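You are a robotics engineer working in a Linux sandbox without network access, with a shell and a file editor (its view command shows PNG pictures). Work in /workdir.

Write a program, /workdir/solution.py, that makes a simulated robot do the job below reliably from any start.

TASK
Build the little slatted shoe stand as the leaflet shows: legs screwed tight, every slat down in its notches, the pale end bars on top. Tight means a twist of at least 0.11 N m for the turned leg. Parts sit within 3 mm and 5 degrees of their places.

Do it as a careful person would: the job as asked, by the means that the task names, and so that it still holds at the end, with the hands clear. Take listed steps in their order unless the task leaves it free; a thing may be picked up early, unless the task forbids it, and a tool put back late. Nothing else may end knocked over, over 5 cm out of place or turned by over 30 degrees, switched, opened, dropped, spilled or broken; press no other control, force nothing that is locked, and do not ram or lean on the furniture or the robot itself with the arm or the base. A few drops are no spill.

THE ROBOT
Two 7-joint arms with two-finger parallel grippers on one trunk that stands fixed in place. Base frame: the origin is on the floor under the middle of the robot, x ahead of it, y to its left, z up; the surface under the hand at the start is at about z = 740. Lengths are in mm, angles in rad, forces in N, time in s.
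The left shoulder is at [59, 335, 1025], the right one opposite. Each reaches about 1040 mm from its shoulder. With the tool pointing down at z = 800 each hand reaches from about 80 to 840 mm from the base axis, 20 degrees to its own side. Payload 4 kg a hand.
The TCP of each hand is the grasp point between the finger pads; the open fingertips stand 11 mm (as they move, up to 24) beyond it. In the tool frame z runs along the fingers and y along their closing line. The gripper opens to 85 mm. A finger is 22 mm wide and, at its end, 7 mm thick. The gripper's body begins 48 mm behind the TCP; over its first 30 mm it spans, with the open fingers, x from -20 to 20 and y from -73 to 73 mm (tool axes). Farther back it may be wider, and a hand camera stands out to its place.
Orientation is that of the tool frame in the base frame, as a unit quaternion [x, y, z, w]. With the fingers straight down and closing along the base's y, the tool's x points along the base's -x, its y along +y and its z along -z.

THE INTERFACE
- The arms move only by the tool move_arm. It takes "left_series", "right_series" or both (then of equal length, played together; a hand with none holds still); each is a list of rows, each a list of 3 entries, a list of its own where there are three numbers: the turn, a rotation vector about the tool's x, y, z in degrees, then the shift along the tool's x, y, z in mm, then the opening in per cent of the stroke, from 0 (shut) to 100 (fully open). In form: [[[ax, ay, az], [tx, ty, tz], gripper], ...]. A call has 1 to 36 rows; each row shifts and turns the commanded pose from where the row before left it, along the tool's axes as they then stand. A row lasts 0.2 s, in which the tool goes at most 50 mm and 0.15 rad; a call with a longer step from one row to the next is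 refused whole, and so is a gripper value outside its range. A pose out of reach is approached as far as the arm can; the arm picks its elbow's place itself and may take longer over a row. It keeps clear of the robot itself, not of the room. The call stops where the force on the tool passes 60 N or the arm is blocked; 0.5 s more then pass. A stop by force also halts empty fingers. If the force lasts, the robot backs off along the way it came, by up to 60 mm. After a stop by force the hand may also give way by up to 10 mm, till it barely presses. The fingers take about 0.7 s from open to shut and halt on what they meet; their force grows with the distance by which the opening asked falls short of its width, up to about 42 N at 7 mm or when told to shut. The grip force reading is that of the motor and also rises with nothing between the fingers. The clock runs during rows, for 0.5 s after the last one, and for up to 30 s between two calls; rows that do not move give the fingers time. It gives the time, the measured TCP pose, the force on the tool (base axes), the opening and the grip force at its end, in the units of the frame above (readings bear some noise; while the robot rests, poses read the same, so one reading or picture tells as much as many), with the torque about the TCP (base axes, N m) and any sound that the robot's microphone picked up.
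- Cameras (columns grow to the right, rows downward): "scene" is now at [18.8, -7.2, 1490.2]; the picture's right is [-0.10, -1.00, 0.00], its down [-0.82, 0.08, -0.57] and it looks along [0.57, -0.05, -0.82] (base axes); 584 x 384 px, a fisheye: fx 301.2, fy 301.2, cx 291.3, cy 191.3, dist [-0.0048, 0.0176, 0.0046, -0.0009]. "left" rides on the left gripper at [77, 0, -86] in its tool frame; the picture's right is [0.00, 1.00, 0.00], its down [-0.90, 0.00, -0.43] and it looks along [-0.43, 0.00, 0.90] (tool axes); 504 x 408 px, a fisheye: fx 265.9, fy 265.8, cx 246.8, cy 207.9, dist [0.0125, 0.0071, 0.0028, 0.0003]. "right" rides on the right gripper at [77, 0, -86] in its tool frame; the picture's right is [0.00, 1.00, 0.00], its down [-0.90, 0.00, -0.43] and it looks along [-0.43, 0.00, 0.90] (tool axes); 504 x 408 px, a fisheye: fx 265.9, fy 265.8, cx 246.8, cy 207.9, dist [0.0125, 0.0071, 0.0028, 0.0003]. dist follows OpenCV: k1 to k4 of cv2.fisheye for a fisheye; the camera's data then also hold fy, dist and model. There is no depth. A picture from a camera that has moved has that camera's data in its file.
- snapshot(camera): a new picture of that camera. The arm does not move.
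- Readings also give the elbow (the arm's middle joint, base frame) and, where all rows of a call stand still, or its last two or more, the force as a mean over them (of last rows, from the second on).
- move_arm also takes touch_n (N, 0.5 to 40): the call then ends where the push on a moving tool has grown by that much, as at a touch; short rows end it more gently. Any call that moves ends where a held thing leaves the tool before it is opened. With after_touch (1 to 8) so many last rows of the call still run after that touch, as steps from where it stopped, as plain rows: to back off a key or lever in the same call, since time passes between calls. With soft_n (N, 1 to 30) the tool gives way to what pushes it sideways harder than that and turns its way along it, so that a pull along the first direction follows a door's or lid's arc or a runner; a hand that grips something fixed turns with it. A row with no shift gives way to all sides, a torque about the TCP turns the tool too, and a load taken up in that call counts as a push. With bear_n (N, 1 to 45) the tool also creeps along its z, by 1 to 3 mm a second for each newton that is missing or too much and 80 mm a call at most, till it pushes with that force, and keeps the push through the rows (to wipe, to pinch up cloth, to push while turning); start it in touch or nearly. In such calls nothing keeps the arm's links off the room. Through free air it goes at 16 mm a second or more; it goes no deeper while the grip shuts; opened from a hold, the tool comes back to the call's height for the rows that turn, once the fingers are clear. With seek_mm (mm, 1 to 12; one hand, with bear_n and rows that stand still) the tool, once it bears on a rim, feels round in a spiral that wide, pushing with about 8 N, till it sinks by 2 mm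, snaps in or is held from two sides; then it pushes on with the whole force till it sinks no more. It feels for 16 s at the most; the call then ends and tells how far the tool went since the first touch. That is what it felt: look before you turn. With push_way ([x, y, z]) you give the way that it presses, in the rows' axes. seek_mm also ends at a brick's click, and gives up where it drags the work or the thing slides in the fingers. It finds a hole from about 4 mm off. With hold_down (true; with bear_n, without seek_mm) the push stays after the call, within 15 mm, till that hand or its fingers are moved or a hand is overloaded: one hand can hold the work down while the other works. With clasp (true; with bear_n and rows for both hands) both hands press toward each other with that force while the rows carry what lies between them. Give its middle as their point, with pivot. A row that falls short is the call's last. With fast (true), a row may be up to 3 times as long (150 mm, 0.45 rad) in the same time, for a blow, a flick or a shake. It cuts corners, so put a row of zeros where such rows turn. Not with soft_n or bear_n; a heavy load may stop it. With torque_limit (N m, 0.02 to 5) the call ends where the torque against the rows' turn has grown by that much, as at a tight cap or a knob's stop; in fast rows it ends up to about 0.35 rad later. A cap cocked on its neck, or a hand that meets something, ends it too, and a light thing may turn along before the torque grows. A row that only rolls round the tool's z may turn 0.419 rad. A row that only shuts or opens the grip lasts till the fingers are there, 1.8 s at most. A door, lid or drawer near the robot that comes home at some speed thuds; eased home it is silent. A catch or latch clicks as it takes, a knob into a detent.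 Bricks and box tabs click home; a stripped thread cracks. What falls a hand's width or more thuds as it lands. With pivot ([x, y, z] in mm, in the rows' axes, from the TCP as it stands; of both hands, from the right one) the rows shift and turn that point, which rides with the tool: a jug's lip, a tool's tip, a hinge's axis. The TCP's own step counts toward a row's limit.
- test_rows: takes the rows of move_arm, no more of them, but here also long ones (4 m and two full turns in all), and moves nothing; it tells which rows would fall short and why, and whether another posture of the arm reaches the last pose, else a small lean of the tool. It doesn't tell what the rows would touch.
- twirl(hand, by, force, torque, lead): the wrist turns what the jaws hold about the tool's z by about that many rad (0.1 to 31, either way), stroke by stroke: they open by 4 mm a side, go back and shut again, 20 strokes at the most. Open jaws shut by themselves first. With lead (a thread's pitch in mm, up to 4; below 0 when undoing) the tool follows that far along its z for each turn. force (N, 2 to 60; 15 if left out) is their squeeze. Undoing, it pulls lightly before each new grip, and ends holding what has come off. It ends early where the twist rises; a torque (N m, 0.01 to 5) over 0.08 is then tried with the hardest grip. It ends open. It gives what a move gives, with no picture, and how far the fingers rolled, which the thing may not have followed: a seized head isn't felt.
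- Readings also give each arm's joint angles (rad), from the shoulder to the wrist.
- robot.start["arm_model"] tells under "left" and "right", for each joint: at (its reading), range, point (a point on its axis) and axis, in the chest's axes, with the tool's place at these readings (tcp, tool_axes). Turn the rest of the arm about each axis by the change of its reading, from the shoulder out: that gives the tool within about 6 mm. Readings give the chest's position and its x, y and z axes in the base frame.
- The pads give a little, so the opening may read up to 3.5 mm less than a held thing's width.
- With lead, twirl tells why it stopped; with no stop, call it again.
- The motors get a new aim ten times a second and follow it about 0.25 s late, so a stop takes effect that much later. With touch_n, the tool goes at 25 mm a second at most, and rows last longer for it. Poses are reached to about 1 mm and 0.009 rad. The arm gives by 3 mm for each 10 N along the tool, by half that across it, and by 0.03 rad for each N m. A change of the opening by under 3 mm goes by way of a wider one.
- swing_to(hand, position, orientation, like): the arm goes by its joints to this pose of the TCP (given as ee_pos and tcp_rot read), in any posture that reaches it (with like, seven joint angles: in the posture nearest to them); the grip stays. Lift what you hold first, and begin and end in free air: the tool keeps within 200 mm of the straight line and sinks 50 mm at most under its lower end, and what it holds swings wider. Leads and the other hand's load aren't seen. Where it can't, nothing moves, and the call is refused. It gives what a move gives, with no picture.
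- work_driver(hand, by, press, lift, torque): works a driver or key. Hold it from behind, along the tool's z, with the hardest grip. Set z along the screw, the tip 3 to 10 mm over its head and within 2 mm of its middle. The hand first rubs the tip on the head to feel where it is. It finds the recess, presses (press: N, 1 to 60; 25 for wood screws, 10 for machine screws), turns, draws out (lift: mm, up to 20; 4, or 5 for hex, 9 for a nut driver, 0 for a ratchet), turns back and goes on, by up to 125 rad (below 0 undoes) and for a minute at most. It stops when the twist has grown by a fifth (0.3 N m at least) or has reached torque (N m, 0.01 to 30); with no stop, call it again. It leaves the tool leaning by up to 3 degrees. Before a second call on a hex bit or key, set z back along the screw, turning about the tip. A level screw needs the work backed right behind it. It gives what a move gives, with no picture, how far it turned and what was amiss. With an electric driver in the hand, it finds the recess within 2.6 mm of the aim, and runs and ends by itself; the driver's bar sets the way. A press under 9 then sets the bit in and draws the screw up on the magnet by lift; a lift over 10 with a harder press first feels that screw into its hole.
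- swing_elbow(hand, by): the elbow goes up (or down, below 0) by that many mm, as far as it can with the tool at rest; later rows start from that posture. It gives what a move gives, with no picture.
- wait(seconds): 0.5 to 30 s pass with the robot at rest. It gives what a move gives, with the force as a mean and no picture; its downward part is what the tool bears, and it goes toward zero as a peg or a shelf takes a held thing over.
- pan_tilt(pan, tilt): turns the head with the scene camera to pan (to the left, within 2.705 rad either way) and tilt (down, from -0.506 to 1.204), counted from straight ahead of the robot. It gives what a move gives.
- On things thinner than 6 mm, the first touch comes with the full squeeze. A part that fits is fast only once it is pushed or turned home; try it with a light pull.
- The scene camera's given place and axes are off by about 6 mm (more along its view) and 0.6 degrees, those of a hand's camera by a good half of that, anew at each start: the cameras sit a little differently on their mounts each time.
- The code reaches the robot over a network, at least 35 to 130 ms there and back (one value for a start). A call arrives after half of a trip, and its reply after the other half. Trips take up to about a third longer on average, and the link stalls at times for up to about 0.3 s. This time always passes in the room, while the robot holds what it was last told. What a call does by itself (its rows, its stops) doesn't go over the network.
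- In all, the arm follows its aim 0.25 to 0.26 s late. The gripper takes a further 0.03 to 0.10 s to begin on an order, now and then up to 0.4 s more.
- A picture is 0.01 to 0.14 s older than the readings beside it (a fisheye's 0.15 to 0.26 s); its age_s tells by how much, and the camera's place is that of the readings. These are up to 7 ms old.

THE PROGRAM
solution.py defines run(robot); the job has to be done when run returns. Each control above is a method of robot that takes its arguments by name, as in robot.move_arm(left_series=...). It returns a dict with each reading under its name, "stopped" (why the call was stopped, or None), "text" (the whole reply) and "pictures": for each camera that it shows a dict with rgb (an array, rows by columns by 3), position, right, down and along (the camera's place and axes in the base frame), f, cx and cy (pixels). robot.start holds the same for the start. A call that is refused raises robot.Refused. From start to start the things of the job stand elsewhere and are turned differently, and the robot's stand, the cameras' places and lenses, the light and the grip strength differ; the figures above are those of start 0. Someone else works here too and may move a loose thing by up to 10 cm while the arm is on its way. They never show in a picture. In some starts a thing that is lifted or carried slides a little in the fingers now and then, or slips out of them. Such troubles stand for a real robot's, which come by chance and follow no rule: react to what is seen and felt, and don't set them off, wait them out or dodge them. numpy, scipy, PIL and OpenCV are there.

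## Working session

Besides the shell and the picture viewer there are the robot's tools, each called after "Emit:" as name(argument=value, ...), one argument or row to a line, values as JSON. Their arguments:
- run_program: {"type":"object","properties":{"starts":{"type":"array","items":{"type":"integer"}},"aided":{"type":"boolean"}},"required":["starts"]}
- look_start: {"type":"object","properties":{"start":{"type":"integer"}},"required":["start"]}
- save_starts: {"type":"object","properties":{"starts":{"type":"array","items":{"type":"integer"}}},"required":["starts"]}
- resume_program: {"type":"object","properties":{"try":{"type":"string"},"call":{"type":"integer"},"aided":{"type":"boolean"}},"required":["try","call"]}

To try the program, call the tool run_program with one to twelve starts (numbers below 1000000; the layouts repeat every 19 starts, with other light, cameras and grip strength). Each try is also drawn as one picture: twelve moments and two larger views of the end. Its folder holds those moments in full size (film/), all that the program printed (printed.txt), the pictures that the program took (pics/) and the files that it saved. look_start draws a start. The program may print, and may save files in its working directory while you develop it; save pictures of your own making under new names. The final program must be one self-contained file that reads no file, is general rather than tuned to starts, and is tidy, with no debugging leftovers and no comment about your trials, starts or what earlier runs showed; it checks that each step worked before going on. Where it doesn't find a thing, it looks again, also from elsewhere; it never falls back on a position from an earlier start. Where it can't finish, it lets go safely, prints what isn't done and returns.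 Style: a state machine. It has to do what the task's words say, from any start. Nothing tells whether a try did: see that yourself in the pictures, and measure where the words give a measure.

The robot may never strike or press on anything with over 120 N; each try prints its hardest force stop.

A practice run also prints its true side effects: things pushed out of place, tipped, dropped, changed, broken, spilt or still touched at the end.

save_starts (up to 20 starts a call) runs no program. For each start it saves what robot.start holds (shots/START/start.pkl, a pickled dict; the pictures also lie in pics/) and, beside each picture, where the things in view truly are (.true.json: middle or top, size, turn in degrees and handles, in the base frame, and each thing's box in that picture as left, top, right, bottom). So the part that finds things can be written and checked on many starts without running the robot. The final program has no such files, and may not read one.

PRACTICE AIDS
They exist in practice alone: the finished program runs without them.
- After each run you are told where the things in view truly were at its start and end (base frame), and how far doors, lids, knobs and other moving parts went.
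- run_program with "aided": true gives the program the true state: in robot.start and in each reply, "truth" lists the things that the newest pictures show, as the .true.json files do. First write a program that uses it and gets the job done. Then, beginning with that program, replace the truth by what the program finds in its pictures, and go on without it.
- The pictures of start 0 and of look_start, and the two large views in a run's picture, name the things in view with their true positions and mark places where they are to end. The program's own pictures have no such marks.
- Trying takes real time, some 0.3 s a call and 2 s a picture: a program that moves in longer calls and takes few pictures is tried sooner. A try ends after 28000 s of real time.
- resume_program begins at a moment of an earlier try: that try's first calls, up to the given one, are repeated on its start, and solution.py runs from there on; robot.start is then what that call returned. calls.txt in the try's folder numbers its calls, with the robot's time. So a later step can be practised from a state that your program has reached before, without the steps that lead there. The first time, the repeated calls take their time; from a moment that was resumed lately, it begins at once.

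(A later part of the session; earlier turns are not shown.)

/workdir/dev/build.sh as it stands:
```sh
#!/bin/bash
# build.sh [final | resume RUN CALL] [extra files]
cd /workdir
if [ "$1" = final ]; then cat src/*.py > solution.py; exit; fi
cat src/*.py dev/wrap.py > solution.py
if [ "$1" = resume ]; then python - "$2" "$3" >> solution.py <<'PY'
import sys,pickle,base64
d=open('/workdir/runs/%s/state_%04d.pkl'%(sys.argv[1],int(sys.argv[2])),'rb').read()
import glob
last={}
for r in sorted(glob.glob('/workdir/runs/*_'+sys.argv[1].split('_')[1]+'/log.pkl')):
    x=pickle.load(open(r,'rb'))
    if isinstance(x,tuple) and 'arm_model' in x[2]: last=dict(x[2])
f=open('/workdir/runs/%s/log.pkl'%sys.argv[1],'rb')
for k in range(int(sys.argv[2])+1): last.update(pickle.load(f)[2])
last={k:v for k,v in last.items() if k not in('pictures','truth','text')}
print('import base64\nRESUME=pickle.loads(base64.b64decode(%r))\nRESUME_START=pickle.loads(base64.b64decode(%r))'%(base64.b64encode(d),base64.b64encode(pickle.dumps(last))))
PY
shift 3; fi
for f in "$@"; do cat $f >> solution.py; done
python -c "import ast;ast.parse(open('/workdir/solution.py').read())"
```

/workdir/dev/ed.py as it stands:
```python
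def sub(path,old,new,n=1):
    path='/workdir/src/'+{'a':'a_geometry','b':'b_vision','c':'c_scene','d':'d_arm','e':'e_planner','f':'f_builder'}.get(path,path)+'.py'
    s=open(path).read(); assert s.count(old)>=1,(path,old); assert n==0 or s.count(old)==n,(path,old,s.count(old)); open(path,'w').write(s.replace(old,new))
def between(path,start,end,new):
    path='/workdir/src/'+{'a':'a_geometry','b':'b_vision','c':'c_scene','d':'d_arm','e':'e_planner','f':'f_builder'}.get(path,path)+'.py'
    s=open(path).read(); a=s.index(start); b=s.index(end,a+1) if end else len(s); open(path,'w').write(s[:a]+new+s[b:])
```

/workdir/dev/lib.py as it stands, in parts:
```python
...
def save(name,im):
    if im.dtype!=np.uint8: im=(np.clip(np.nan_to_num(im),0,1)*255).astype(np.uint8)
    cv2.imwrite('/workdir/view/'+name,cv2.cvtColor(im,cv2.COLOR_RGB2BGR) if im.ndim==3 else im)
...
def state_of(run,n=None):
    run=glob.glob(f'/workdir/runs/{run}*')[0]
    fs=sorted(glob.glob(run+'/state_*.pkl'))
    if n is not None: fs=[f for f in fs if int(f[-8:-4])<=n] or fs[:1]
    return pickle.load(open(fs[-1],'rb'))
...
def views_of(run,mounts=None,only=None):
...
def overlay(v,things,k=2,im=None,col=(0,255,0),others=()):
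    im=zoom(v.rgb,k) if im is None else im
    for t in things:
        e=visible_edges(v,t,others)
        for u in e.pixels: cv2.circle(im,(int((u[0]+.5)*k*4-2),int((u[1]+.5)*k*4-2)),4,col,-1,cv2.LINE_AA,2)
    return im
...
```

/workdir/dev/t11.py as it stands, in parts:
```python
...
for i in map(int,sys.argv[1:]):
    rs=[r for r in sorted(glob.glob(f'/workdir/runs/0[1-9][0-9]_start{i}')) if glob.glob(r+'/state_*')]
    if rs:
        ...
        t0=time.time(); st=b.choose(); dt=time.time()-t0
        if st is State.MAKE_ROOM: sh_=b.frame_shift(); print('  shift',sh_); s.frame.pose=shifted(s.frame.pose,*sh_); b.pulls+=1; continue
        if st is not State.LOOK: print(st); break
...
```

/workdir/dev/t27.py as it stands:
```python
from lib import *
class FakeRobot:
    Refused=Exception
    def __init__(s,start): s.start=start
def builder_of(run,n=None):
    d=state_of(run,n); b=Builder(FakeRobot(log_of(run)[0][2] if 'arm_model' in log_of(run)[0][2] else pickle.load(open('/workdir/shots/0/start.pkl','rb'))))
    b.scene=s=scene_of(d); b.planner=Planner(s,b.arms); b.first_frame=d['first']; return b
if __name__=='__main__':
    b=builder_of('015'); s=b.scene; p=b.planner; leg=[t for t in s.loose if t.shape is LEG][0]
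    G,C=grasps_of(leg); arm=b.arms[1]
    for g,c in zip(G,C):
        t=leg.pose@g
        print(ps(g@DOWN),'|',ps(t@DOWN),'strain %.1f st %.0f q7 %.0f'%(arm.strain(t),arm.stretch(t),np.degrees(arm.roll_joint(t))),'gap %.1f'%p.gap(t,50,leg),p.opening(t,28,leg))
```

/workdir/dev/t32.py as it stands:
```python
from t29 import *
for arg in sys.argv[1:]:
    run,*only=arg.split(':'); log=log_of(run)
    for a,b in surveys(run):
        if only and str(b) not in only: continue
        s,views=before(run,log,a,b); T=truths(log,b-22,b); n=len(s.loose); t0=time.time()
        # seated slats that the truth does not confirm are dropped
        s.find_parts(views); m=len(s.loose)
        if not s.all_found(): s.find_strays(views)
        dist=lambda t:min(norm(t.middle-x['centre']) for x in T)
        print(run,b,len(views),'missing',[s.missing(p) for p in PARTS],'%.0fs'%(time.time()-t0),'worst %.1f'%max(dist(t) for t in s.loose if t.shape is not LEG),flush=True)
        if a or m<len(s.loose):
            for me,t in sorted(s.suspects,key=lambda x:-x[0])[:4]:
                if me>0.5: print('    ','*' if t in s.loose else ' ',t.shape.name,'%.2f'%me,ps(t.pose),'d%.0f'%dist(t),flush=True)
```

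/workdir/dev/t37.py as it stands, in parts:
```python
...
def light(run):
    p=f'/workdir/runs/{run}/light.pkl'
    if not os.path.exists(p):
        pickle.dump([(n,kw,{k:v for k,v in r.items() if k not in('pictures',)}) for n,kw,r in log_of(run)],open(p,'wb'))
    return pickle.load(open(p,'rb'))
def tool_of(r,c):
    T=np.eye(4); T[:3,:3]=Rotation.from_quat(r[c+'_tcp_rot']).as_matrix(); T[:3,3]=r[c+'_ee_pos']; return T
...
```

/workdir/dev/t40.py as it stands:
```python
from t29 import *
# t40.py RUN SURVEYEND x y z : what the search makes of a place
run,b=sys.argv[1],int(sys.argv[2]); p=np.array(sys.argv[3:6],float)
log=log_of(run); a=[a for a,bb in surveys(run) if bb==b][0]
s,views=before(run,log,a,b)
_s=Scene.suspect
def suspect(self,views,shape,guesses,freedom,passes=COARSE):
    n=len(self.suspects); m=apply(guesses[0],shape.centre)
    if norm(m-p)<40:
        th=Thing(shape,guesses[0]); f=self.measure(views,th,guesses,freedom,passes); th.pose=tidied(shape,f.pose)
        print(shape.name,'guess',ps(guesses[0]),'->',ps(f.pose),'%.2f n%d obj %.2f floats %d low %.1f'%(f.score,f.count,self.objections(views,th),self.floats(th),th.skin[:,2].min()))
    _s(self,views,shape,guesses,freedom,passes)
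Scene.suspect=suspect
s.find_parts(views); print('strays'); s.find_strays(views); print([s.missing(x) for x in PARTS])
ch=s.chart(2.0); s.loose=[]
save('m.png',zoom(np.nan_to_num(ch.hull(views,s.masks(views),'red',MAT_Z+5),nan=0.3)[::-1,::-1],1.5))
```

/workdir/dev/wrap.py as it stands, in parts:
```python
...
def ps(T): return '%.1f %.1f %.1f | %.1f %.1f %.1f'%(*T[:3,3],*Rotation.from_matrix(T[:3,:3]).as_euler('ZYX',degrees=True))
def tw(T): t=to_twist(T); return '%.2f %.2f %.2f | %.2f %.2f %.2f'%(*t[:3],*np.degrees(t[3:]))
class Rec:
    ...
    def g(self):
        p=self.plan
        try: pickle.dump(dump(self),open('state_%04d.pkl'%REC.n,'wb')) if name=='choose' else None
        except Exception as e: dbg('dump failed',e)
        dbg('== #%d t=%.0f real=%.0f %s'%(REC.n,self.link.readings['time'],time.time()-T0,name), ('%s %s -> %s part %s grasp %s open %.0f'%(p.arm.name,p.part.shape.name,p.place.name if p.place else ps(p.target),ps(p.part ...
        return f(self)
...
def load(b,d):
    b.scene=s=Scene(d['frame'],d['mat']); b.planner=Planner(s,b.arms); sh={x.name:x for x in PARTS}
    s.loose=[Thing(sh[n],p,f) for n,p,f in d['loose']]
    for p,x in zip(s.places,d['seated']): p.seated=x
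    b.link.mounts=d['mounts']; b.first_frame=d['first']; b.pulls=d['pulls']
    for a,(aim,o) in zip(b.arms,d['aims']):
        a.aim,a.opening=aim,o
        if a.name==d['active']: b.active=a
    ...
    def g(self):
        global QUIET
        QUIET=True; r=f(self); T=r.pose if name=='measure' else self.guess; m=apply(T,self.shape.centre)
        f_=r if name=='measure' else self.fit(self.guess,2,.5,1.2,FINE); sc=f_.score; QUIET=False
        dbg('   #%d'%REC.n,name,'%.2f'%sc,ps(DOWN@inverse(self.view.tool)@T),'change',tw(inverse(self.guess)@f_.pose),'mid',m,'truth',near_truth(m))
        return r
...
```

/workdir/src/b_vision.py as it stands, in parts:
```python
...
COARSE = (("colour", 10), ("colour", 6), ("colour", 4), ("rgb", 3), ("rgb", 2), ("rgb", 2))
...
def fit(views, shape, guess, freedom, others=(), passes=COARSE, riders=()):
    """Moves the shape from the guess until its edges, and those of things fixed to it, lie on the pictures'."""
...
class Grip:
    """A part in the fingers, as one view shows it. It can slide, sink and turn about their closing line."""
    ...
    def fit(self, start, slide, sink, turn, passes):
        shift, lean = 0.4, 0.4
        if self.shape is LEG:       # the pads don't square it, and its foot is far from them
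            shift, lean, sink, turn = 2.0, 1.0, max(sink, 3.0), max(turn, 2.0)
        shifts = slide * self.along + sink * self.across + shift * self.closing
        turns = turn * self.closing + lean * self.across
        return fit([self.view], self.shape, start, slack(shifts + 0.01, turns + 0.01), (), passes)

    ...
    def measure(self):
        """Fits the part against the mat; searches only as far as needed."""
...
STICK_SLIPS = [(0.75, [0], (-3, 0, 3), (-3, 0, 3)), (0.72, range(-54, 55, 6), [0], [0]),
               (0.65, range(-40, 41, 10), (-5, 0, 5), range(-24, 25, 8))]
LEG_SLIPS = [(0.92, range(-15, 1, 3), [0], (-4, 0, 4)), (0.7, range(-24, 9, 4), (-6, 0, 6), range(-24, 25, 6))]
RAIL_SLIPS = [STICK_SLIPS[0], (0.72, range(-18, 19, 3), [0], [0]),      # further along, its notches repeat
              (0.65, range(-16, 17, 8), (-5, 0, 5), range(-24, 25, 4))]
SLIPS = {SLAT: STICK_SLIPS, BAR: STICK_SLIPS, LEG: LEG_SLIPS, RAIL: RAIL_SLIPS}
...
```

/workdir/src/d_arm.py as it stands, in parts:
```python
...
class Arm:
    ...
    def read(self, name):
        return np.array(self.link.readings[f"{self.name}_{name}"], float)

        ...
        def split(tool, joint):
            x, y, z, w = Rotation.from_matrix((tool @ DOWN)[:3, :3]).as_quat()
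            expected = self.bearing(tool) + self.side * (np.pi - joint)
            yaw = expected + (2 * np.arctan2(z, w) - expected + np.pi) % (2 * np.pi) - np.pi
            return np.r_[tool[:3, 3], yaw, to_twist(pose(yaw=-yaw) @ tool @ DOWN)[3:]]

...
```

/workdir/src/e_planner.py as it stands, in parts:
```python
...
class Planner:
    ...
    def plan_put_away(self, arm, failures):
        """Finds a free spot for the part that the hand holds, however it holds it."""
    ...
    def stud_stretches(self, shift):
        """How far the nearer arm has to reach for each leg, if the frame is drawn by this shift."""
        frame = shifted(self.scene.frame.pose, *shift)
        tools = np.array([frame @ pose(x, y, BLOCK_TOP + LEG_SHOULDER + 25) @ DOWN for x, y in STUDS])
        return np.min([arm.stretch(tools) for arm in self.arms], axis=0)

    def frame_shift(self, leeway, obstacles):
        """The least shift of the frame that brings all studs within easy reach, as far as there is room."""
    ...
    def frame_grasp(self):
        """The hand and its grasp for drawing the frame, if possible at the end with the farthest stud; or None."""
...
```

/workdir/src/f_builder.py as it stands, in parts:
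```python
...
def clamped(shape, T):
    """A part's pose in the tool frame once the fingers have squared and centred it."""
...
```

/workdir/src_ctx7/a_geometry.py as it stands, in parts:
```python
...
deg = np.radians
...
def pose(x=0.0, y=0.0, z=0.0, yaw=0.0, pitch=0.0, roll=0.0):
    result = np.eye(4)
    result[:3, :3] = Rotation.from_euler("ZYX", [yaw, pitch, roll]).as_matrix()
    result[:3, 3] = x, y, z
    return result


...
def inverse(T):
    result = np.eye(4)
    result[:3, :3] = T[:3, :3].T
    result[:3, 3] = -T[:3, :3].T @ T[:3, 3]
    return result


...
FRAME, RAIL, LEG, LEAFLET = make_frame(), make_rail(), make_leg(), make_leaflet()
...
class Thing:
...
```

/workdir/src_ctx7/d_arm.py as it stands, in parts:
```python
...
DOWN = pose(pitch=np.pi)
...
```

```bash
cd /workdir/dev; python - <<'E'
s=open('t11.py').read()
s=s.replace("rs=[r for r in sorted(glob.glob(f'/workdir/runs/0[1-9][0-9]_start{i}')) if glob.glob(r+'/state_*')]","rs=[r for r in sorted(glob.glob(f'/workdir/runs/0[1-9][0-9]_start*')) if int(r.split('start')[1])%19==i and glob.glob(r+'/state_*') and len(pickle.load(open(sorted(glob.glob(r+'/state_*'))[0],'rb'))['loose'])==19 and not r.endswith('024_start24')]")
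s=s.replace("sh_=b.frame_shift(); print('  shift',sh_);","sh_=b.frame_shift(s.loose); print('  shift',sh_,'wanted',b.frame_shift(()),b.planner.frame_grasp()[0].name,b.planner.frame_grasp()[1][0,3],b.planner.stud_stretches(sh_));")
open('t11.py','w').write(s)
E
(OMP_NUM_THREADS=1 timeout 560 python t11.py 0 1 2 3 4 5 6 7 8 9 > o1.txt 2>&1 &  OMP_NUM_THREADS=1 timeout 560 python t11.py 16 17 18 10 11 12 13 14 15 > o2.txt 2>&1; wait); cat o1.txt o2.txt | grep -E "start|shift|State|NO ROUTE|@|Error|no " | cut -c1-130
```

```text
start 0
  right @468,-437     from  622 -242 g 0.0 -0.0 20.5 | 180.0 -0.0 0.0 op 50 st 574 425 q7  -19    4 n10 zmax 841  3.3s 0.0s
  left  @442,-17      from  694  297 g 0.0 0.0 122.0 | -150.0 -0.0 0.0 op 50 st 655 544 q7  -43  -53 n14 zmax 1050  0.5s 0.0s
  left  @442,-17      from  752  283 g -3.6 0.0 121.5 | 180.0 15.0 0.0 op 50 st 628 463 q7  -15  -25 n15 zmax 1089  0.5s 0.0s
  left  @467,403      from  479  465 g -12.0 -23.0 0.0 | 180.0 -0.0 -90.0 op 36 st 433 423 q7    7  -30 n8 zmax 806  0.9s 0.0s
State.INSPECT
start 1
  left  @341,-128     from  521 -143 g -0.0 0.0 20.5 | 0.0 -0.0 0.0 op 50 st 667 545 q7  124  111 n8 zmax 841  3.0s 0.0s
State.INSPECT
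start 2
  right @690,-486     from  620 -292 g 0.0 -0.0 20.5 | 180.0 -0.0 0.0 op 50 st 569 654 q7  -14    3 n8 zmax 841  1.7s 0.0s
  left  @441,-36      from  663  165 g -0.0 -0.0 122.0 | 60.0 -0.0 0.0 op 50 st 645 554 q7   94   96 n11 zmax 1050  1.0s 0.0s
  left  @441,-36      from  738  191 g -3.6 0.0 121.5 | 180.0 15.0 0.0 op 50 st 628 474 q7  -24  -27 n13 zmax 1089  0.9s 0.0s
State.INSPECT
start 3
  right @566,-288     from  571 -242 g 0.0 -0.0 20.5 | 180.0 -0.0 0.0 op 50 st 522 512 q7  -20  -15 n4 zmax 841  3.1s 0.0s
  left  @391,-18      from  508  201 g 0.0 0.0 122.0 | -150.0 -0.0 0.0 op 50 st 494 509 q7  -57  -57 n10 zmax 943  0.7s 0.0s
State.INSPECT
start 4
  right @714,-367     from  519 -291 g 0.0 -0.0 20.5 | 180.0 -0.0 0.0 op 50 st 467 660 q7  -16   -7 n9 zmax 1005  1.9s 0.0s
State.INSPECT
start 5
  right @715,-347     from  570 -241 g 0.0 -0.0 20.5 | 180.0 -0.0 0.0 op 50 st 522 657 q7  -21  -99 n14 zmax 886  2.0s 0.0s
  left  @391,-17      from  686  351 g -0.0 -0.0 122.0 | 60.0 -0.0 0.0 op 50 st 647 508 q7  111  123 n16 zmax 1050  0.9s 0.0s
State.INSPECT
start 6
  right @392,22       from  572 -143 g 0.0 -0.0 20.5 | 180.0 -0.0 0.0 op 50 st 547 488 q7  -30   33 n14 zmax 848  3.9s 0.0s
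  left  @367,142      from  673  392 g 0.0 0.0 122.0 | -150.0 -0.0 0.0 op 50 st 633 392 q7  -35  -42 n14 zmax 943  0.9s 0.0s
State.INSPECT
start 7
  right @716,-248     from  571 -143 g 0.0 -0.0 20.5 | 180.0 -0.0 0.0 op 50 st 548 663 q7  -31 -108 n14 zmax 886  2.3s 0.0s
  left  @390,52       from  675  385 g 0.0 0.0 122.0 | -150.0 -0.0 0.0 op 50 st 633 460 q7  -35  -21 n15 zmax 1050  0.9s 0.0s
State.INSPECT
start 8
  shift [-36.  16.] wanted [-36.  16.] right -150.0 [569.43 602.64 678.86 707.14]
  right @641,203      from  671 -293 g -12.0 0.0 22.8 | 180.0 30.0 0.0 op 50 st 446 680 q7  -16  -62 n17 zmax 997  3.4s 0.0s
  left  @466,-97      from  514  316 g 0.0 0.0 122.0 | -150.0 -0.0 0.0 op 50 st 481 613 q7  -42  -57 n14 zmax 1050  1.0s 0.0s
  left  @466,-97      from  541  393 g 0.0 0.0 122.0 | -150.0 -0.0 0.0 op 50 st 509 613 q7  -33  -27 n17 zmax 906  0.9s 0.0s
State.INSPECT
start 9
  right @716,-316     from  521 -241 g 0.0 -0.0 20.5 | 180.0 -0.0 0.0 op 50 st 476 661 q7  -22  -12 n9 zmax 1005  2.1s 0.0s
  left  @341,-16      from  520  274 g 0.0 0.0 122.0 | -150.0 -0.0 0.0 op 50 st 493 477 q7  -47  -61 n12 zmax 1050  1.1s 0.0s
State.INSPECT
start 16
  right @665,-487     from  670 -292 g 0.0 -0.0 20.5 | 180.0 -0.0 0.0 op 50 st 617 629 q7  -14    4 n8 zmax 841  0.9s 0.0s
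  right @466,114      from  487  120 g -12.0 -0.0 20.0 | 180.0 -0.0 0.0 op 48 st 620 601 q7  -57   33 n14 zmax 955  2.5s 0.0s
  shift [-40.   8.] wanted [-40.   8.] left 150.0 [566.24 603.54 675.89 707.57]
  left  @466,-36      from  790  244 g -3.1 1.8 121.5 | 150.0 15.0 0.0 op 50 st 677 494 q7   16   11 n15 zmax 1081  0.6s 0.0s
  left  @466,-36      from  467  331 g 0.0 0.0 122.0 | -150.0 -0.0 0.0 op 50 st 438 573 q7  -41  -52 n13 zmax 906  0.4s 0.0s
State.INSPECT
start 17
  right @466,-25      from  670 -191 g 0.0 -0.0 20.5 | 180.0 -0.0 0.0 op 34 st 628 513 q7  -23   42 n14 zmax 848  1.8s 0.0s
  shift [-24.  -8.] wanted [-24.  -8.] right -150.0 [601.49 587.51 707.79 696.38]
  left  @441,95       from  582  341 g 0.0 0.0 122.0 | -150.0 -0.0 0.0 op 50 st 545 477 q7  -39  -42 n11 zmax 901  0.8s 0.0s
  left  @441,95       from  805  311 g -3.6 0.0 121.5 | 180.0 15.0 0.0 op 50 st 678 395 q7  -12  -13 n15 zmax 946  1.0s 0.0s
  left  @441,95       from  795  407 g -3.6 0.0 121.5 | 180.0 15.0 0.0 op 50 st 672 395 q7   -4  -13 n16 zmax 1090  0.8s 0.0s
  right @590,-325     from  622 -437 g -0.0 0.0 20.0 | 0.0 -0.0 0.0 op 52 st 594 533 q7   14  -11 n6 zmax 808  2.0s 0.0s
State.INSPECT
start 18
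  right @440,-76      from  620 -243 g 0.0 -0.0 20.5 | 180.0 -0.0 0.0 op 50 st 571 464 q7  -19   46 n14 zmax 848  2.7s 0.0s
  left  @416,44       from  719  349 g 0.0 0.0 122.0 | -150.0 -0.0 0.0 op 50 st 678 486 q7  -39  -49 n15 zmax 938  0.9s 0.0s
  left  @416,44       from  417  432 g 0.0 0.0 122.0 | -150.0 -0.0 0.0 op 50 st 402 486 q7  -25  -19 n14 zmax 905  0.7s 0.0s
State.INSPECT
start 10
  right @492,-227     from  656 -232 g -0.0 0.0 23.0 | 0.0 -0.0 0.0 op 50 st 608 450 q7  -30  -24 n7 zmax 839  1.7s 0.0s
  shift [-24.  12.] wanted [-24.  12.] left 150.0 [593.64 599.46 701.65 707.05]
  left  @467,-17      from  678  229 g -0.0 -0.0 122.0 | 60.0 -0.0 0.0 op 50 st 650 562 q7  100   99 n12 zmax 1050  0.6s 0.0s
  left  @467,-17      from  802  262 g -3.6 0.0 121.5 | 180.0 15.0 0.0 op 50 st 681 481 q7  -16  -23 n15 zmax 1089  0.5s 0.0s
State.INSPECT
start 11
  right @717,-367     from  522 -293 g 0.0 -0.0 20.5 | 180.0 -0.0 0.0 op 50 st 469 662 q7  -15   -7 n9 zmax 1005  1.9s 0.0s
  left  @341,-38      from  630  341 g 0.0 0.0 122.0 | -150.0 -0.0 0.0 op 50 st 593 494 q7  -39  -33 n16 zmax 1050  0.8s 0.0s
State.INSPECT
start 12
  right @467,-337     from  572 -143 g 0.0 -0.0 20.5 | 180.0 -0.0 0.0 op 50 st 548 409 q7  -31  -10 n9 zmax 841  1.1s 0.0s
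  left  @391,52       from  670  412 g 0.0 0.0 122.0 | -150.0 -0.0 0.0 op 50 st 632 460 q7  -33  -21 n16 zmax 1008  0.8s 0.0s
State.INSPECT
start 13
  right @391,24       from  570 -141 g 0.0 -0.0 20.5 | 180.0 -0.0 0.0 op 50 st 547 491 q7  -31   32 n14 zmax 848  2.4s 0.0s
  left  @366,144      from  498  371 g -0.0 -0.0 122.0 | 60.0 -0.0 0.0 op 50 st 470 395 q7  115  109 n10 zmax 1050  1.0s 0.0s
State.INSPECT
start 14
  right @392,-307     from  572 -292 g 0.0 -0.0 20.5 | 180.0 -0.0 0.0 op 50 st 518 339 q7  -15  -15 n8 zmax 841  4.3s 0.0s
  left  @392,-37      from  690  335 g 0.0 0.0 122.0 | -150.0 -0.0 0.0 op 50 st 649 523 q7  -40  -28 n16 zmax 943  1.1s 0.0s
  left  @392,-37      from  442  479 g 0.0 0.0 122.0 | -150.0 -0.0 0.0 op 50 st 434 523 q7  -19  -28 n17 zmax 906  1.0s 0.0s
State.INSPECT
start 15
  right @389,-387     from  519 -192 g 0.0 -0.0 20.5 | 180.0 -0.0 0.0 op 42 st 483 337 q7  -28   -1 n9 zmax 841  2.6s 0.0s
  left  @340,3        from  625  346 g 0.0 0.0 122.0 | -150.0 -0.0 0.0 op 50 st 590 463 q7  -39  -29 n15 zmax 1050  1.0s 0.0s
State.INSPECT
```

```bash
cd /workdir/dev; sed -i "s/'worst %.1f'%max(dist(t) for t in s.loose if t.shape is not LEG),flush=True)/'worst %.1f'%max([dist(t) for t in s.loose if t.shape is not LEG]+[0]),'rails',['%.0f\/%d'%(np.degrees(yaw_of(t.pose)),t.quarter_turns) for t in s.loose if t.shape is RAIL],'was',['%.0f\/%d'%(np.degrees(yaw_of(t.pose)),t.quarter_turns) for t in scene_of(state_of(run,b)).loose if t.shape is RAIL],flush=True)/" t32.py; ls ../runs | tail -52 | tr '\n' ' '; (OMP_NUM_THREADS=1 timeout 560 python t32.py 024_start24:49 024_start129:94 024_start130:49 024_start35:49 024_start36:92 024_start39:51 024_start79:49 024_start140:49 > o1.txt 2>&1 &  OMP_NUM_THREADS=1 timeout 560 python t32.py $(ls ../runs | grep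 ^018 | grep -v t22) > o2.txt 2>&1; wait); cat o1.txt o2.txt | cut -c1-170
```

```text
006_start11 006_start14 006_start15 006_start5 006_start8 007_start3 008_start3 009_start1 009_start3 009_start6 009_start9 010_start1 010_start3 010_start6 010_start9 011_start15 012_start0 012_start1 012_start15 012_start8 013_start10 013_start11 013_start12 013_start16 013_start2 013_start4 013_start5 013_start8 014_start13 014_start7 015_start7 016_start7 017_start14 017_start3 017_start6 017_start9 018_start17 018_start18 018_start22 018_start25 018_start27 018_start28 018_start30 018_start33 024_start129 024_start130 024_start140 024_start24 024_start35 024_start36 024_start39 024_start79 024_start24 49 22 missing [0, 0, 0, 0] 45s worst 1.4 rails ['0/0', '0/0'] was ['-180/2', '0/-2']
024_start129 94 42 missing [0, 0, 0, 0] 46s worst 1.1 rails ['0/0', '-158/0'] was ['0/0', '-158/0']
024_start130 49 22 missing [0, 0, 0, 0] 39s worst 1.5 rails ['0/0', '164/0'] was ['0/0', '164/0']
024_start35 49 22 missing [0, 0, 0, 0] 52s worst 1.6 rails ['-0/0', '164/0'] was ['-0/0', '164/0']
024_start36 92 42 missing [0, 0, 0, 0] 105s worst 1.7 rails ['-175/0', '-0/0'] was ['-0/0', '-175/0']
     * slat 0.98 490.8 390.9 756.0 | 70.9 0.0 0.0 d1
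     * leg 0.96 805.0 311.5 749.0 | 0.0 -0.0 0.0 d1
     * slat 0.95 702.1 465.2 756.0 | 112.0 -0.0 -0.0 d0
     * slat 0.95 564.4 471.2 756.0 | 88.8 -0.0 -0.0 d0
024_start39 51 22 missing [0, 0, 0, 0] 41s worst 1.5 rails ['0/0', '-30/0'] was ['0/0', '-30/0']
024_start79 49 22 missing [0, 0, 0, 0] 47s worst 1.4 rails ['-0/0', '-4/0'] was ['-0/0', '-4/0']
024_start140 49 22 missing [0, 0, 0, 0] 37s worst 1.9 rails ['0/0', '-172/0'] was ['0/0', '-172/0']
018_start17 49 22 missing [0, 0, 0, 0] 52s worst 1.5 rails ['-0/0', '-175/0'] was ['-0/0', '-175/0']
018_start18 49 22 missing [0, 0, 0, 0] 34s worst 1.4 rails ['-7/0', '-3/0'] was ['-7/0', '-3/0']
018_start18 118 12 missing [0, 0, 0, 0] 8s worst 1.6 rails ['-7/0', '-3/0'] was ['-7/0', '-3/0']
     * slat 0.99 423.0 40.6 756.0 | 11.0 -0.0 0.0 d1
018_start25 51 22 missing [0, 0, 0, 0] 34s worst 1.6 rails ['-0/0', '-5/0'] was ['-0/0', '-5/0']
018_start25 102 12 missing [0, 0, 0, 0] 9s worst 1.7 rails ['-0/0', '-6/0'] was ['-0/0', '-6/0']
     * slat 0.93 375.9 194.7 756.0 | 176.2 -0.0 -0.0 d2
018_start25 382 12 missing [0, 0, 0, 0] 4s worst 2.2 rails ['-0/0', '-6/0'] was ['-0/0', '-6/0']
018_start27 49 22 missing [0, 0, 0, 0] 41s worst 1.1 rails ['2/0', '15/0'] was ['15/0', '2/0']
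018_start27 80 12 missing [0, 0, 0, 0] 9s worst 1.0 rails ['15/0', '2/0'] was ['15/0', '2/0']
     * slat 0.88 466.9 31.7 756.0 | -0.2 0.0 0.0 d0
018_start27 187 12 missing [0, 0, 0, 0] 7s worst 1.1 rails ['15/0', '2/0'] was ['15/0', '2/0']
     * slat 0.91 466.3 31.7 762.0 | 159.6 -0.0 90.0 d1
018_start27 414 32 missing [0, 0, 0, 0] 33s worst 1.1 rails ['15/0', '2/0'] was ['15/0', '2/0']
     * leg 0.89 667.9 -210.9 801.7 | -166.2 -68.2 0.0 d1
       leg 0.59 774.5 -184.3 845.9 | -165.7 -66.9 -180.0 d41
018_start28 51 22 missing [0, 0, 0, 0] 37s worst 1.6 rails ['0/0', '158/0'] was ['0/0', '158/0']
018_start30 49 22 missing [0, 0, 0, 0] 38s worst 1.5 rails ['0/0', '-164/0'] was ['0/0', '-164/0']
018_start33 90 42 missing [0, 0, 0, 0] 54s worst 1.4 rails ['-0/0', '2/0'] was ['2/0', '-0/0']
```

```bash
cd /workdir/dev; OMP_NUM_THREADS=1 timeout 500 python t40.py 024_start36 92 622 -437 759 > o1.txt 2>&1 & OMP_NUM_THREADS=1 timeout 300 python - <<'E'
from t27 import *
from t37 import *
b=builder_of('024_start35',445); s=b.scene; arm=b.arms[0]; log=light('024_start35')
for k in range(456): b.link.readings.update(log[k][2])
r=[t for t in s.loose if t.shape is RAIL][0]; s.loose.remove(r)
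arm.held=Thing(RAIL,DOWN@pose(-46.4,0,-14.2,0,deg(9.4),0)); t0=time.time()
p=b.planner.plan_put_away(arm,1); print(p and ps(p.target),time.time()-t0)
d=state_of('024_start35',445); v=views_of('024_start35',d['mounts'],[453])[0][453]
P=pose(595.2,-560.3,757.1,deg(164),deg(-1.2),deg(-4.7)); last={}
for k in range(452): last.update(log[k][2])
h=Thing(RAIL,clamped(RAIL,inverse(tool_of(last,'right'))@P)); print(ps(DOWN@h.pose)); g=Grip(v,h)
f=g.fit(g.guess,3,.3,.3,COARSE[1:]); print(f.score,f.count,tw(inverse(g.guess)@f.pose))
f=g.measure(); print(f.score,f.count,tw(inverse(g.guess)@f.pose))
save('m.png',overlay(v,[Thing(RAIL,f.pose)],2))
E
wait; cat o1.txt
```

```text
689.8 -426.6 760.0 | 179.9 0.0 -0.0 1.241786241531372
-0.7 0.0 -22.5 | -0.0 9.9 -0.0
0.6221642762457453 89 -0.50 0.67 0.13 | -0.00 0.16 -0.02
0.7989355958799215 90 -2.39 0.67 0.52 | -0.00 -0.37 0.04
rail guess 621.9 -438.4 754.2 | 6.0 0.0 0.0 -> 622.3 -436.9 759.0 | -175.1 1.4 -15.8 0.82 n876 obj 0.00 floats 0 low 740.2
strays
[0, 0, 0, 0]
```

```bash
cd /workdir/dev; python - <<'E'
from ed import *
sub('b','''RAIL_SLIPS = [STICK_SLIPS[0], (0.72, range(-18, 19, 3), [0], [0]),      # further along, its notches repeat
''','''RAIL_SLIPS = [(0.9, (-4, -2, 2, 4), [0], [0]), STICK_SLIPS[0],
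              (0.72, range(-18, 19, 3), [0], [0]),      # further along, its notches repeat
''')
E
cd ..; bash dev/build.sh
```

```text
(no output)
```

Emit:
run_program(
  starts=[130,24,35,129,180,181,182,183],
  aided=true,
)

```text
start 130: the program ran to its end; ended at 1518 s after 597 calls; force stops 0; side effects: none; picture: runs/025_start130/film.png
truly, at the start (base frame, mm): notched rail middle [591.0, -418.0, 760.0], turned 0.0 degrees; pale end bar middle [671.0, -292.0, 755.0], turned 0.0 degrees; notched rail middle [598.0, -559.0, 757.0], turned 164.0 degrees; pale end bar middle [671.0, -354.0, 755.0], turned 0.0 degrees; slat middle [586.0, 271.0, 756.0], turned -100.0 degrees; slat middle [694.0, 373.0, 756.0], turned 104.0 degrees; slat middle [492.0, 417.0, 753.0], turned -72.0 degrees; slat middle [488.0, 120.0, 756.0], turned -90.0 degrees; slat middle [488.0, 54.0, 756.0], turned -90.0 degrees; slat middle [488.0, -12.0, 756.0], turned -90.0 degrees; slat middle [488.0, -78.0, 756.0], turned -90.0 degrees; slat middle [488.0, -144.0, 756.0], turned -90.0 degrees; slat middle [488.0, -210.0, 756.0], turned -90.0 degrees; slat middle [488.0, -276.0, 756.0], turned -90.0 degrees; slat middle [488.0, -342.0, 756.0], turned -90.0 degrees; turned leg middle [466.0, 252.0, 828.0], turned -7.0 degrees
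truly, at the end (base frame, mm): notched rail middle [566.0, -48.0, 918.0], turned -90.0 degrees; pale end bar middle [627.0, 102.0, 936.0], turned 0.0 degrees; notched rail middle [688.0, -47.0, 918.0], turned 90.0 degrees; pale end bar middle [628.0, -198.0, 936.0], turned 0.0 degrees; slat middle [625.0, 63.0, 931.0], turned -90.0 degrees; slat middle [628.0, 19.0, 931.0], turned 90.0 degrees; slat middle [626.0, -25.0, 931.0], turned -90.0 degrees; slat middle [627.0, -69.0, 931.0], turned -90.0 degrees; slat middle [627.0, 51.0, 789.0], turned -90.0 degrees; slat middle [627.0, 1.0, 789.0], turned -90.0 degrees; slat middle [628.0, -49.0, 789.0], turned -90.0 degrees; slat middle [629.0, -157.0, 931.0], turned -90.0 degrees; slat middle [627.0, -113.0, 931.0], turned -90.0 degrees; slat middle [628.0, -149.0, 789.0], turned -90.0 degrees; slat middle [628.0, -99.0, 789.0], turned -90.0 degrees; turned leg middle [566.0, 101.0, 869.0], turned -2.0 degrees
[   165 s] grasp: the fingers met something on the way down
[   234 s] grasp: the slat slipped out of the right hand
[   522 s] drawing the frame by [-36.  12.] mm
[  1518 s] the shoe stand is built

start 24: the program ran to its end; ended at 1665 s after 628 calls; force stops 0; side effects: none; picture: runs/025_start24/film.png
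truly, at the start (base frame, mm): notched rail middle [491.0, -369.0, 760.0], turned 0.0 degrees; pale end bar middle [571.0, -242.0, 755.0], turned 0.0 degrees; notched rail middle [491.0, -434.0, 760.0], turned 0.0 degrees; pale end bar middle [571.0, -304.0, 755.0], turned 0.0 degrees; slat middle [392.0, 461.0, 751.0], turned -90.0 degrees; slat middle [388.0, 302.0, 756.0], turned -90.0 degrees; slat middle [388.0, 236.0, 756.0], turned -90.0 degrees; slat middle [388.0, 170.0, 756.0], turned -90.0 degrees; slat middle [388.0, 104.0, 756.0], turned -90.0 degrees; slat middle [388.0, 38.0, 756.0], turned -90.0 degrees; slat middle [388.0, -28.0, 756.0], turned -90.0 degrees; slat middle [388.0, -94.0, 756.0], turned -90.0 degrees; slat middle [388.0, -160.0, 756.0], turned -90.0 degrees; slat middle [388.0, -226.0, 756.0], turned -90.0 degrees; slat middle [550.0, -520.0, 747.0], turned 96.0 degrees; turned leg middle [511.0, 268.0, 828.0], turned -19.0 degrees
truly, at the end (base frame, mm): notched rail middle [506.0, -13.0, 918.0], turned -89.0 degrees; pale end bar middle [564.0, 138.0, 936.0], turned 1.0 degrees; notched rail middle [627.0, -11.0, 918.0], turned 91.0 degrees; pale end bar middle [569.0, -162.0, 936.0], turned 1.0 degrees; slat middle [565.0, -34.0, 931.0], turned -89.0 degrees; slat middle [565.0, 97.0, 931.0], turned -89.0 degrees; slat middle [567.0, 9.0, 931.0], turned -89.0 degrees; slat middle [565.0, 54.0, 931.0], turned -89.0 degrees; slat middle [565.0, 88.0, 789.0], turned -89.0 degrees; slat middle [566.0, 38.0, 789.0], turned -89.0 degrees; slat middle [567.0, -62.0, 789.0], turned -89.0 degrees; slat middle [568.0, -112.0, 789.0], turned -89.0 degrees; slat middle [567.0, -12.0, 789.0], turned -89.0 degrees; slat middle [569.0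, -122.0, 931.0], turned -89.0 degrees; slat middle [568.0, -79.0, 931.0], turned -89.0 degrees; turned leg middle [624.0, 139.0, 869.0], turned -18.0 degrees
[  1106 s] insert: the slat slipped out of the left hand
[  1171 s] grasp: the slat slipped out of the right hand
[  1411 s] insert: the end bar slipped out of the right hand
[  1482 s] insert: the end bar slipped out of the right hand
[  1665 s] the shoe stand is built

start 35: the program ran to its end; ended at 1528 s after 583 calls; force stops 0; side effects: none; picture: runs/025_start35/film.png
truly, at the start (base frame, mm): notched rail middle [591.0, -419.0, 760.0], turned 0.0 degrees; pale end bar middle [671.0, -292.0, 755.0], turned 0.0 degrees; notched rail middle [598.0, -560.0, 757.0], turned 164.0 degrees; pale end bar middle [671.0, -354.0, 755.0], turned 0.0 degrees; slat middle [586.0, 271.0, 756.0], turned -100.0 degrees; slat middle [694.0, 373.0, 756.0], turned 104.0 degrees; slat middle [493.0, 416.0, 753.0], turned -72.0 degrees; slat middle [488.0, 120.0, 756.0], turned -90.0 degrees; slat middle [488.0, 54.0, 756.0], turned -90.0 degrees; slat middle [488.0, -12.0, 756.0], turned -90.0 degrees; slat middle [488.0, -78.0, 756.0], turned -90.0 degrees; slat middle [488.0, -144.0, 756.0], turned -90.0 degrees; slat middle [488.0, -210.0, 756.0], turned -90.0 degrees; slat middle [488.0, -276.0, 756.0], turned -90.0 degrees; slat middle [488.0, -342.0, 756.0], turned -90.0 degrees; turned leg middle [466.0, 252.0, 828.0], turned -7.0 degrees
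truly, at the end (base frame, mm): notched rail middle [569.0, -55.0, 918.0], turned -91.0 degrees; pale end bar middle [632.0, 95.0, 936.0], turned -1.0 degrees; notched rail middle [690.0, -56.0, 918.0], turned 89.0 degrees; pale end bar middle [629.0, -205.0, 936.0], turned 0.0 degrees; slat middle [632.0, 55.0, 931.0], turned -91.0 degrees; slat middle [630.0, 11.0, 931.0], turned 90.0 degrees; slat middle [628.0, -77.0, 931.0], turned -90.0 degrees; slat middle [630.0, -33.0, 931.0], turned 89.0 degrees; slat middle [631.0, 44.0, 789.0], turned -91.0 degrees; slat middle [631.0, -5.0, 789.0], turned -91.0 degrees; slat middle [630.0, -55.0, 789.0], turned -91.0 degrees; slat middle [630.0, -105.0, 789.0], turned -91.0 degrees; slat middle [629.0, -155.0, 789.0], turned -91.0 degrees; slat middle [628.0, -121.0, 931.0], turned -90.0 degrees; slat middle [628.0, -165.0, 931.0], turned -90.0 degrees; turned leg middle [691.0, 94.0, 869.0], turned -5.0 degrees
[   341 s] drawing the frame by [-32.  12.] mm
[   392 s] drawing the frame by [-8.  0.] mm
[   429 s] insert: the leg slipped out of the left hand
[  1375 s] insert: the end bar slipped out of the right hand
[  1528 s] the shoe stand is built

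start 129: the program ran to its end; ended at 1476 s after 534 calls; force stops 0; side effects: none; picture: runs/025_start129/film.png
truly, at the start (base frame, mm): notched rail middle [441.0, -319.0, 760.0], turned 0.0 degrees; pale end bar middle [521.0, -192.0, 755.0], turned 0.0 degrees; notched rail middle [451.0, -472.0, 757.0], turned -158.0 degrees; pale end bar middle [535.0, -243.0, 755.0], turned 2.0 degrees; slat middle [502.0, 506.0, 755.0], turned -179.0 degrees; slat middle [326.0, 533.0, 747.0], turned -96.0 degrees; slat middle [352.0, 325.0, 756.0], turned -156.0 degrees; slat middle [237.0, 62.0, 752.0], turned 180.0 degrees; slat middle [342.0, 168.0, 756.0], turned 60.0 degrees; slat middle [338.0, 88.0, 756.0], turned -90.0 degrees; slat middle [338.0, 22.0, 756.0], turned -90.0 degrees; slat middle [338.0, -44.0, 756.0], turned -90.0 degrees; slat middle [338.0, -110.0, 756.0], turned -90.0 degrees; slat middle [338.0, -176.0, 756.0], turned -90.0 degrees; slat middle [298.0, -252.0, 756.0], turned -76.0 degrees; turned leg middle [579.0, 443.0, 828.0], turned -79.0 degrees
truly, at the end (base frame, mm): notched rail middle [460.0, 40.0, 918.0], turned -90.0 degrees; pale end bar middle [521.0, 189.0, 936.0], turned -1.0 degrees; notched rail middle [582.0, 40.0, 918.0], turned 90.0 degrees; pale end bar middle [520.0, -111.0, 936.0], turned 0.0 degrees; slat middle [521.0, 106.0, 931.0], turned 90.0 degrees; slat middle [522.0, 62.0, 931.0], turned -90.0 degrees; slat middle [522.0, 149.0, 931.0], turned -90.0 degrees; slat middle [521.0, 18.0, 931.0], turned 90.0 degrees; slat middle [522.0, 139.0, 789.0], turned 90.0 degrees; slat middle [522.0, 89.0, 789.0], turned -90.0 degrees; slat middle [521.0, 39.0, 789.0], turned -90.0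 degrees; slat middle [520.0, -61.0, 789.0], turned -90.0 degrees; slat middle [520.0, -70.0, 931.0], turned -90.0 degrees; slat middle [521.0, -11.0, 789.0], turned -90.0 degrees; slat middle [520.0, -26.0, 931.0], turned 90.0 degrees; turned leg middle [462.0, 189.0, 869.0], turned -108.0 degrees
[   215 s] grasp: the fingers shut at 0 mm, not at 26 mm
[   824 s] insert: the leg has slid too far in the fingers
[  1163 s] insert: the slat slipped out of the left hand
[  1476 s] the shoe stand is built

start 180: the program ran to its end; ended at 1362 s after 522 calls; force stops 0; side effects: none; picture: runs/025_start180/film.png
truly, at the start (base frame, mm): notched rail middle [441.0, -369.0, 760.0], turned 0.0 degrees; pale end bar middle [521.0, -242.0, 755.0], turned 0.0 degrees; notched rail middle [476.0, -494.0, 759.0], turned 158.0 degrees; pale end bar middle [521.0, -304.0, 755.0], turned 0.0 degrees; slat middle [321.0, 418.0, 756.0], turned -38.0 degrees; slat middle [452.0, 409.0, 756.0], turned -126.0 degrees; slat middle [350.0, 282.0, 756.0], turned 48.0 degrees; slat middle [338.0, 170.0, 756.0], turned -90.0 degrees; slat middle [338.0, 104.0, 756.0], turned -90.0 degrees; slat middle [338.0, 38.0, 756.0], turned -90.0 degrees; slat middle [338.0, -28.0, 756.0], turned -90.0 degrees; slat middle [338.0, -94.0, 756.0], turned -90.0 degrees; slat middle [338.0, -160.0, 756.0], turned -90.0 degrees; slat middle [338.0, -226.0, 756.0], turned -90.0 degrees; slat middle [300.0, -266.0, 756.0], turned -88.0 degrees; turned leg middle [464.0, 243.0, 828.0], turned -175.0 degrees
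truly, at the end (base frame, mm): notched rail middle [574.0, -28.0, 918.0], turned 88.0 degrees; pale end bar middle [518.0, 123.0, 936.0], turned -2.0 degrees; notched rail middle [453.0, -25.0, 918.0], turned -92.0 degrees; pale end bar middle [509.0, -177.0, 936.0], turned -2.0 degrees; slat middle [513.0, -5.0, 931.0], turned -92.0 degrees; slat middle [512.0, -49.0, 931.0], turned -92.0 degrees; slat middle [515.0, 39.0, 931.0], turned 88.0 degrees; slat middle [516.0, 84.0, 931.0], turned -92.0 degrees; slat middle [517.0, 73.0, 789.0], turned -92.0 degrees; slat middle [515.0, 23.0, 789.0], turned -92.0 degrees; slat middle [511.0, -76.0, 789.0], turned -92.0 degrees; slat middle [511.0, -126.0, 789.0], turned -92.0 degrees; slat middle [513.0, -26.0, 789.0], turned -92.0 degrees; slat middle [512.0, -92.0, 931.0], turned -92.0 degrees; slat middle [509.0, -137.0, 931.0], turned -92.0 degrees; turned leg middle [578.0, 121.0, 869.0], turned -174.0 degrees
[  1155 s] verify: upper slat 2 doesn't sit in its place
[  1244 s] grasp: the end bar slipped out of the right hand
[  1362 s] the shoe stand is built

start 181: the program ran to its end; ended at 1591 s after 687 calls; force stops 0; side effects: none; picture: runs/025_start181/film.png
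truly, at the start (base frame, mm): notched rail middle [591.0, -368.0, 760.0], turned 0.0 degrees; pale end bar middle [655.0, -232.0, 755.0], turned 170.0 degrees; notched rail middle [591.0, -433.0, 760.0], turned 0.0 degrees; pale end bar middle [671.0, -304.0, 755.0], turned 0.0 degrees; slat middle [415.0, 353.0, 756.0], turned 13.0 degrees; slat middle [553.0, 494.0, 747.0], turned -112.0 degrees; slat middle [693.0, 396.0, 756.0], turned 87.0 degrees; slat middle [488.0, 170.0, 756.0], turned -90.0 degrees; slat middle [526.0, 313.0, 756.0], turned -82.0 degrees; slat middle [506.0, 94.0, 756.0], turned -96.0 degrees; slat middle [488.0, -28.0, 756.0], turned -90.0 degrees; slat middle [488.0, -94.0, 756.0], turned -90.0 degrees; slat middle [488.0, -160.0, 756.0], turned -90.0 degrees; slat middle [488.0, -226.0, 756.0], turned -90.0 degrees; slat middle [488.0, -292.0, 756.0], turned -90.0 degrees; turned leg middle [521.0, 221.0, 828.0], turned 128.0 degrees
truly, at the end (base frame, mm): notched rail middle [591.0, -368.0, 760.0], turned 0.0 degrees; pale end bar middle [468.0, -77.0, 755.0], turned -90.0 degrees; notched rail middle [591.0, -433.0, 760.0], turned 0.0 degrees; pale end bar middle [671.0, -304.0, 755.0], turned 0.0 degrees; slat middle [415.0, 353.0, 756.0], turned 13.0 degrees; slat middle [553.0, 494.0, 747.0], turned -112.0 degrees; slat middle [636.0, 71.0, 789.0], turned 81.0 degrees; slat middle [488.0, 170.0, 756.0], turned -90.0 degrees; slat middle [526.0, 313.0, 756.0], turned -82.0 degrees; slat middle [643.0, 120.0, 789.0], turned -99.0 degrees; slat middle [628.0, 22.0, 789.0], turned -99.0 degrees; slat middle [620.0, -27.0, 789.0], turned -99.0 degrees; slat middle [612.0, -77.0, 789.0], turned -99.0 degrees; slat middle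 [488.0, -226.0, 756.0], turned -90.0 degrees; slat middle [488.0, -292.0, 756.0], turned -90.0 degrees; turned leg middle [592.0, 179.0, 869.0], turned 120.0 degrees
[   427 s] drawing the frame by [-20.  12.] mm
[   452 s] drawing the frame by [-4.  0.] mm
[   956 s] insert: the leg has slid too far in the fingers
[   994 s] insert: the stand isn't where it was
[  1030 s] insert: the stand isn't where it was
[  1073 s] insert: the stand isn't where it was
[  1116 s] insert: the stand isn't where it was
[  1158 s] insert: the stand isn't where it was
[  1199 s] insert: the stand isn't where it was
[  1233 s] insert: the stand isn't where it was
[  1276 s] insert: the stand isn't where it was
[  1315 s] insert: the stand isn't where it was
[  1351 s] insert: the stand isn't where it was
[  1393 s] insert: the stand isn't where it was
[  1429 s] insert: the stand isn't where it was
[  1464 s] insert: the stand isn't where it was
[  1504 s] insert: the stand isn't where it was
[  1536 s] insert: the stand isn't where it was
[  1576 s] insert: the stand isn't where it was
[  1590 s] not done: leg 1, rail 1, rail 2, upper slat 1, upper slat 2, upper sla

start 182: the program ran to its end; ended at 1561 s after 586 calls; force stops 0; side effects: none; picture: runs/025_start182/film.png
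truly, at the start (base frame, mm): notched rail middle [441.0, -419.0, 760.0], turned 0.0 degrees; pale end bar middle [521.0, -292.0, 755.0], turned 0.0 degrees; notched rail middle [495.0, -564.0, 757.0], turned -164.0 degrees; pale end bar middle [521.0, -354.0, 755.0], turned 0.0 degrees; slat middle [338.0, 318.0, 756.0], turned -90.0 degrees; slat middle [304.0, 408.0, 754.0], turned 112.0 degrees; slat middle [338.0, 186.0, 756.0], turned -90.0 degrees; slat middle [538.0, 208.0, 756.0], turned -6.0 degrees; slat middle [363.0, 88.0, 756.0], turned 175.0 degrees; slat middle [338.0, -12.0, 756.0], turned -90.0 degrees; slat middle [338.0, -78.0, 756.0], turned -90.0 degrees; slat middle [338.0, -144.0, 756.0], turned -90.0 degrees; slat middle [338.0, -210.0, 756.0], turned -90.0 degrees; slat middle [338.0, -276.0, 756.0], turned -90.0 degrees; slat middle [345.0, -352.0, 756.0], turned -103.0 degrees; turned leg middle [630.0, 341.0, 828.0], turned -173.0 degrees
truly, at the end (base frame, mm): notched rail middle [576.0, -71.0, 918.0], turned 88.0 degrees; pale end bar middle [510.0, -219.0, 936.0], turned -2.0 degrees; notched rail middle [455.0, -67.0, 918.0], turned -92.0 degrees; pale end bar middle [510.0, -274.0, 755.0], turned -3.0 degrees; slat middle [516.0, -47.0, 931.0], turned -93.0 degrees; slat middle [516.0, -91.0, 931.0], turned 88.0 degrees; slat middle [518.0, 32.0, 789.0], turned -92.0 degrees; slat middle [519.0, -3.0, 931.0], turned -92.0 degrees; slat middle [520.0, 40.0, 931.0], turned 88.0 degrees; slat middle [517.0, -19.0, 789.0], turned -92.0 degrees; slat middle [514.0, -119.0, 789.0], turned -92.0 degrees; slat middle [512.0, -168.0, 789.0], turned -92.0 degrees; slat middle [515.0, -69.0, 789.0], turned -92.0 degrees; slat middle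 [511.0, -179.0, 931.0], turned -92.0 degrees; slat middle [513.0, -135.0, 931.0], turned -92.0 degrees; turned leg middle [570.0, -221.0, 869.0], turned 87.0 degrees
[   349 s] insert: the leg has slid too far in the fingers
[   360 s] set_down: the leg did not stay where it was put
[  1237 s] insert: the end bar slipped out of the right hand
[  1415 s] no end bar can be brought to its place
[  1474 s] no end bar can be brought to its place
[  1538 s] no end bar can be brought to its place
[  1561 s] not done: end bar 2

start 183: the program ran to its end; ended at 2543 s after 997 calls; force stops 0; side effects: none; picture: runs/025_start183/film.png
truly, at the start (base frame, mm): notched rail middle [491.0, -269.0, 760.0], turned 0.0 degrees; pale end bar middle [571.0, -142.0, 755.0], turned 0.0 degrees; notched rail middle [518.0, -407.0, 756.0], turned -174.0 degrees; pale end bar middle [571.0, -204.0, 755.0], turned 0.0 degrees; slat middle [350.0, 510.0, 756.0], turned -100.0 degrees; slat middle [553.0, 327.0, 756.0], turned 66.0 degrees; slat middle [388.0, 336.0, 756.0], turned -90.0 degrees; slat middle [388.0, 270.0, 756.0], turned -90.0 degrees; slat middle [369.0, 188.0, 756.0], turned 84.0 degrees; slat middle [388.0, 138.0, 756.0], turned -90.0 degrees; slat middle [388.0, 72.0, 756.0], turned -90.0 degrees; slat middle [374.0, -5.0, 756.0], turned -87.0 degrees; slat middle [388.0, -60.0, 756.0], turned -90.0 degrees; slat middle [372.0, -104.0, 756.0], turned 89.0 degrees; slat middle [349.0, -161.0, 756.0], turned 98.0 degrees; turned leg middle [545.0, 617.0, 819.0], turned -25.0 degrees
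truly, at the end (base frame, mm): notched rail middle [501.0, 80.0, 918.0], turned -91.0 degrees; pale end bar middle [564.0, 228.0, 936.0], turned 179.0 degrees; notched rail middle [622.0, 77.0, 918.0], turned -91.0 degrees; pale end bar middle [559.0, -71.0, 936.0], turned -1.0 degrees; slat middle [564.0, 145.0, 934.0], turned 88.0 degrees; slat middle [563.0, 178.0, 789.0], turned 89.0 degrees; slat middle [564.0, 188.0, 934.0], turned -92.0 degrees; slat middle [563.0, 128.0, 789.0], turned -91.0 degrees; slat middle [560.0, 12.0, 934.0], turned 88.0 degrees; slat middle [561.0, 56.0, 934.0], turned -92.0 degrees; slat middle [561.0, 79.0, 789.0], turned -91.0 degrees; slat middle [560.0, 29.0, 789.0], turned -91.0 degrees; slat middle [559.0, -31.0, 934.0], turned -91.0 degrees; slat middle [563.0, 101.0, 934.0], turned 88.0 degrees; slat middle [560.0, -21.0, 789.0], turned 88.0 degrees; turned leg middle [498.0, -70.0, 869.0], turned -86.0 degrees
[   303 s] grasp: the fingers shut at 0 mm, not at 26 mm
[  1333 s] verify: upper slat 1 doesn't sit in its place
[  1470 s] grasp: the slat slipped out of the left hand
[  1537 s] grasp: the slat slipped out of the left hand
[  1835 s] upper slat 5 is not in its place
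[  2150 s] upper slat 4 is not in its place
[  2178 s] upper slat 6 is not in its place
[  2543 s] the shoe stand is built
```

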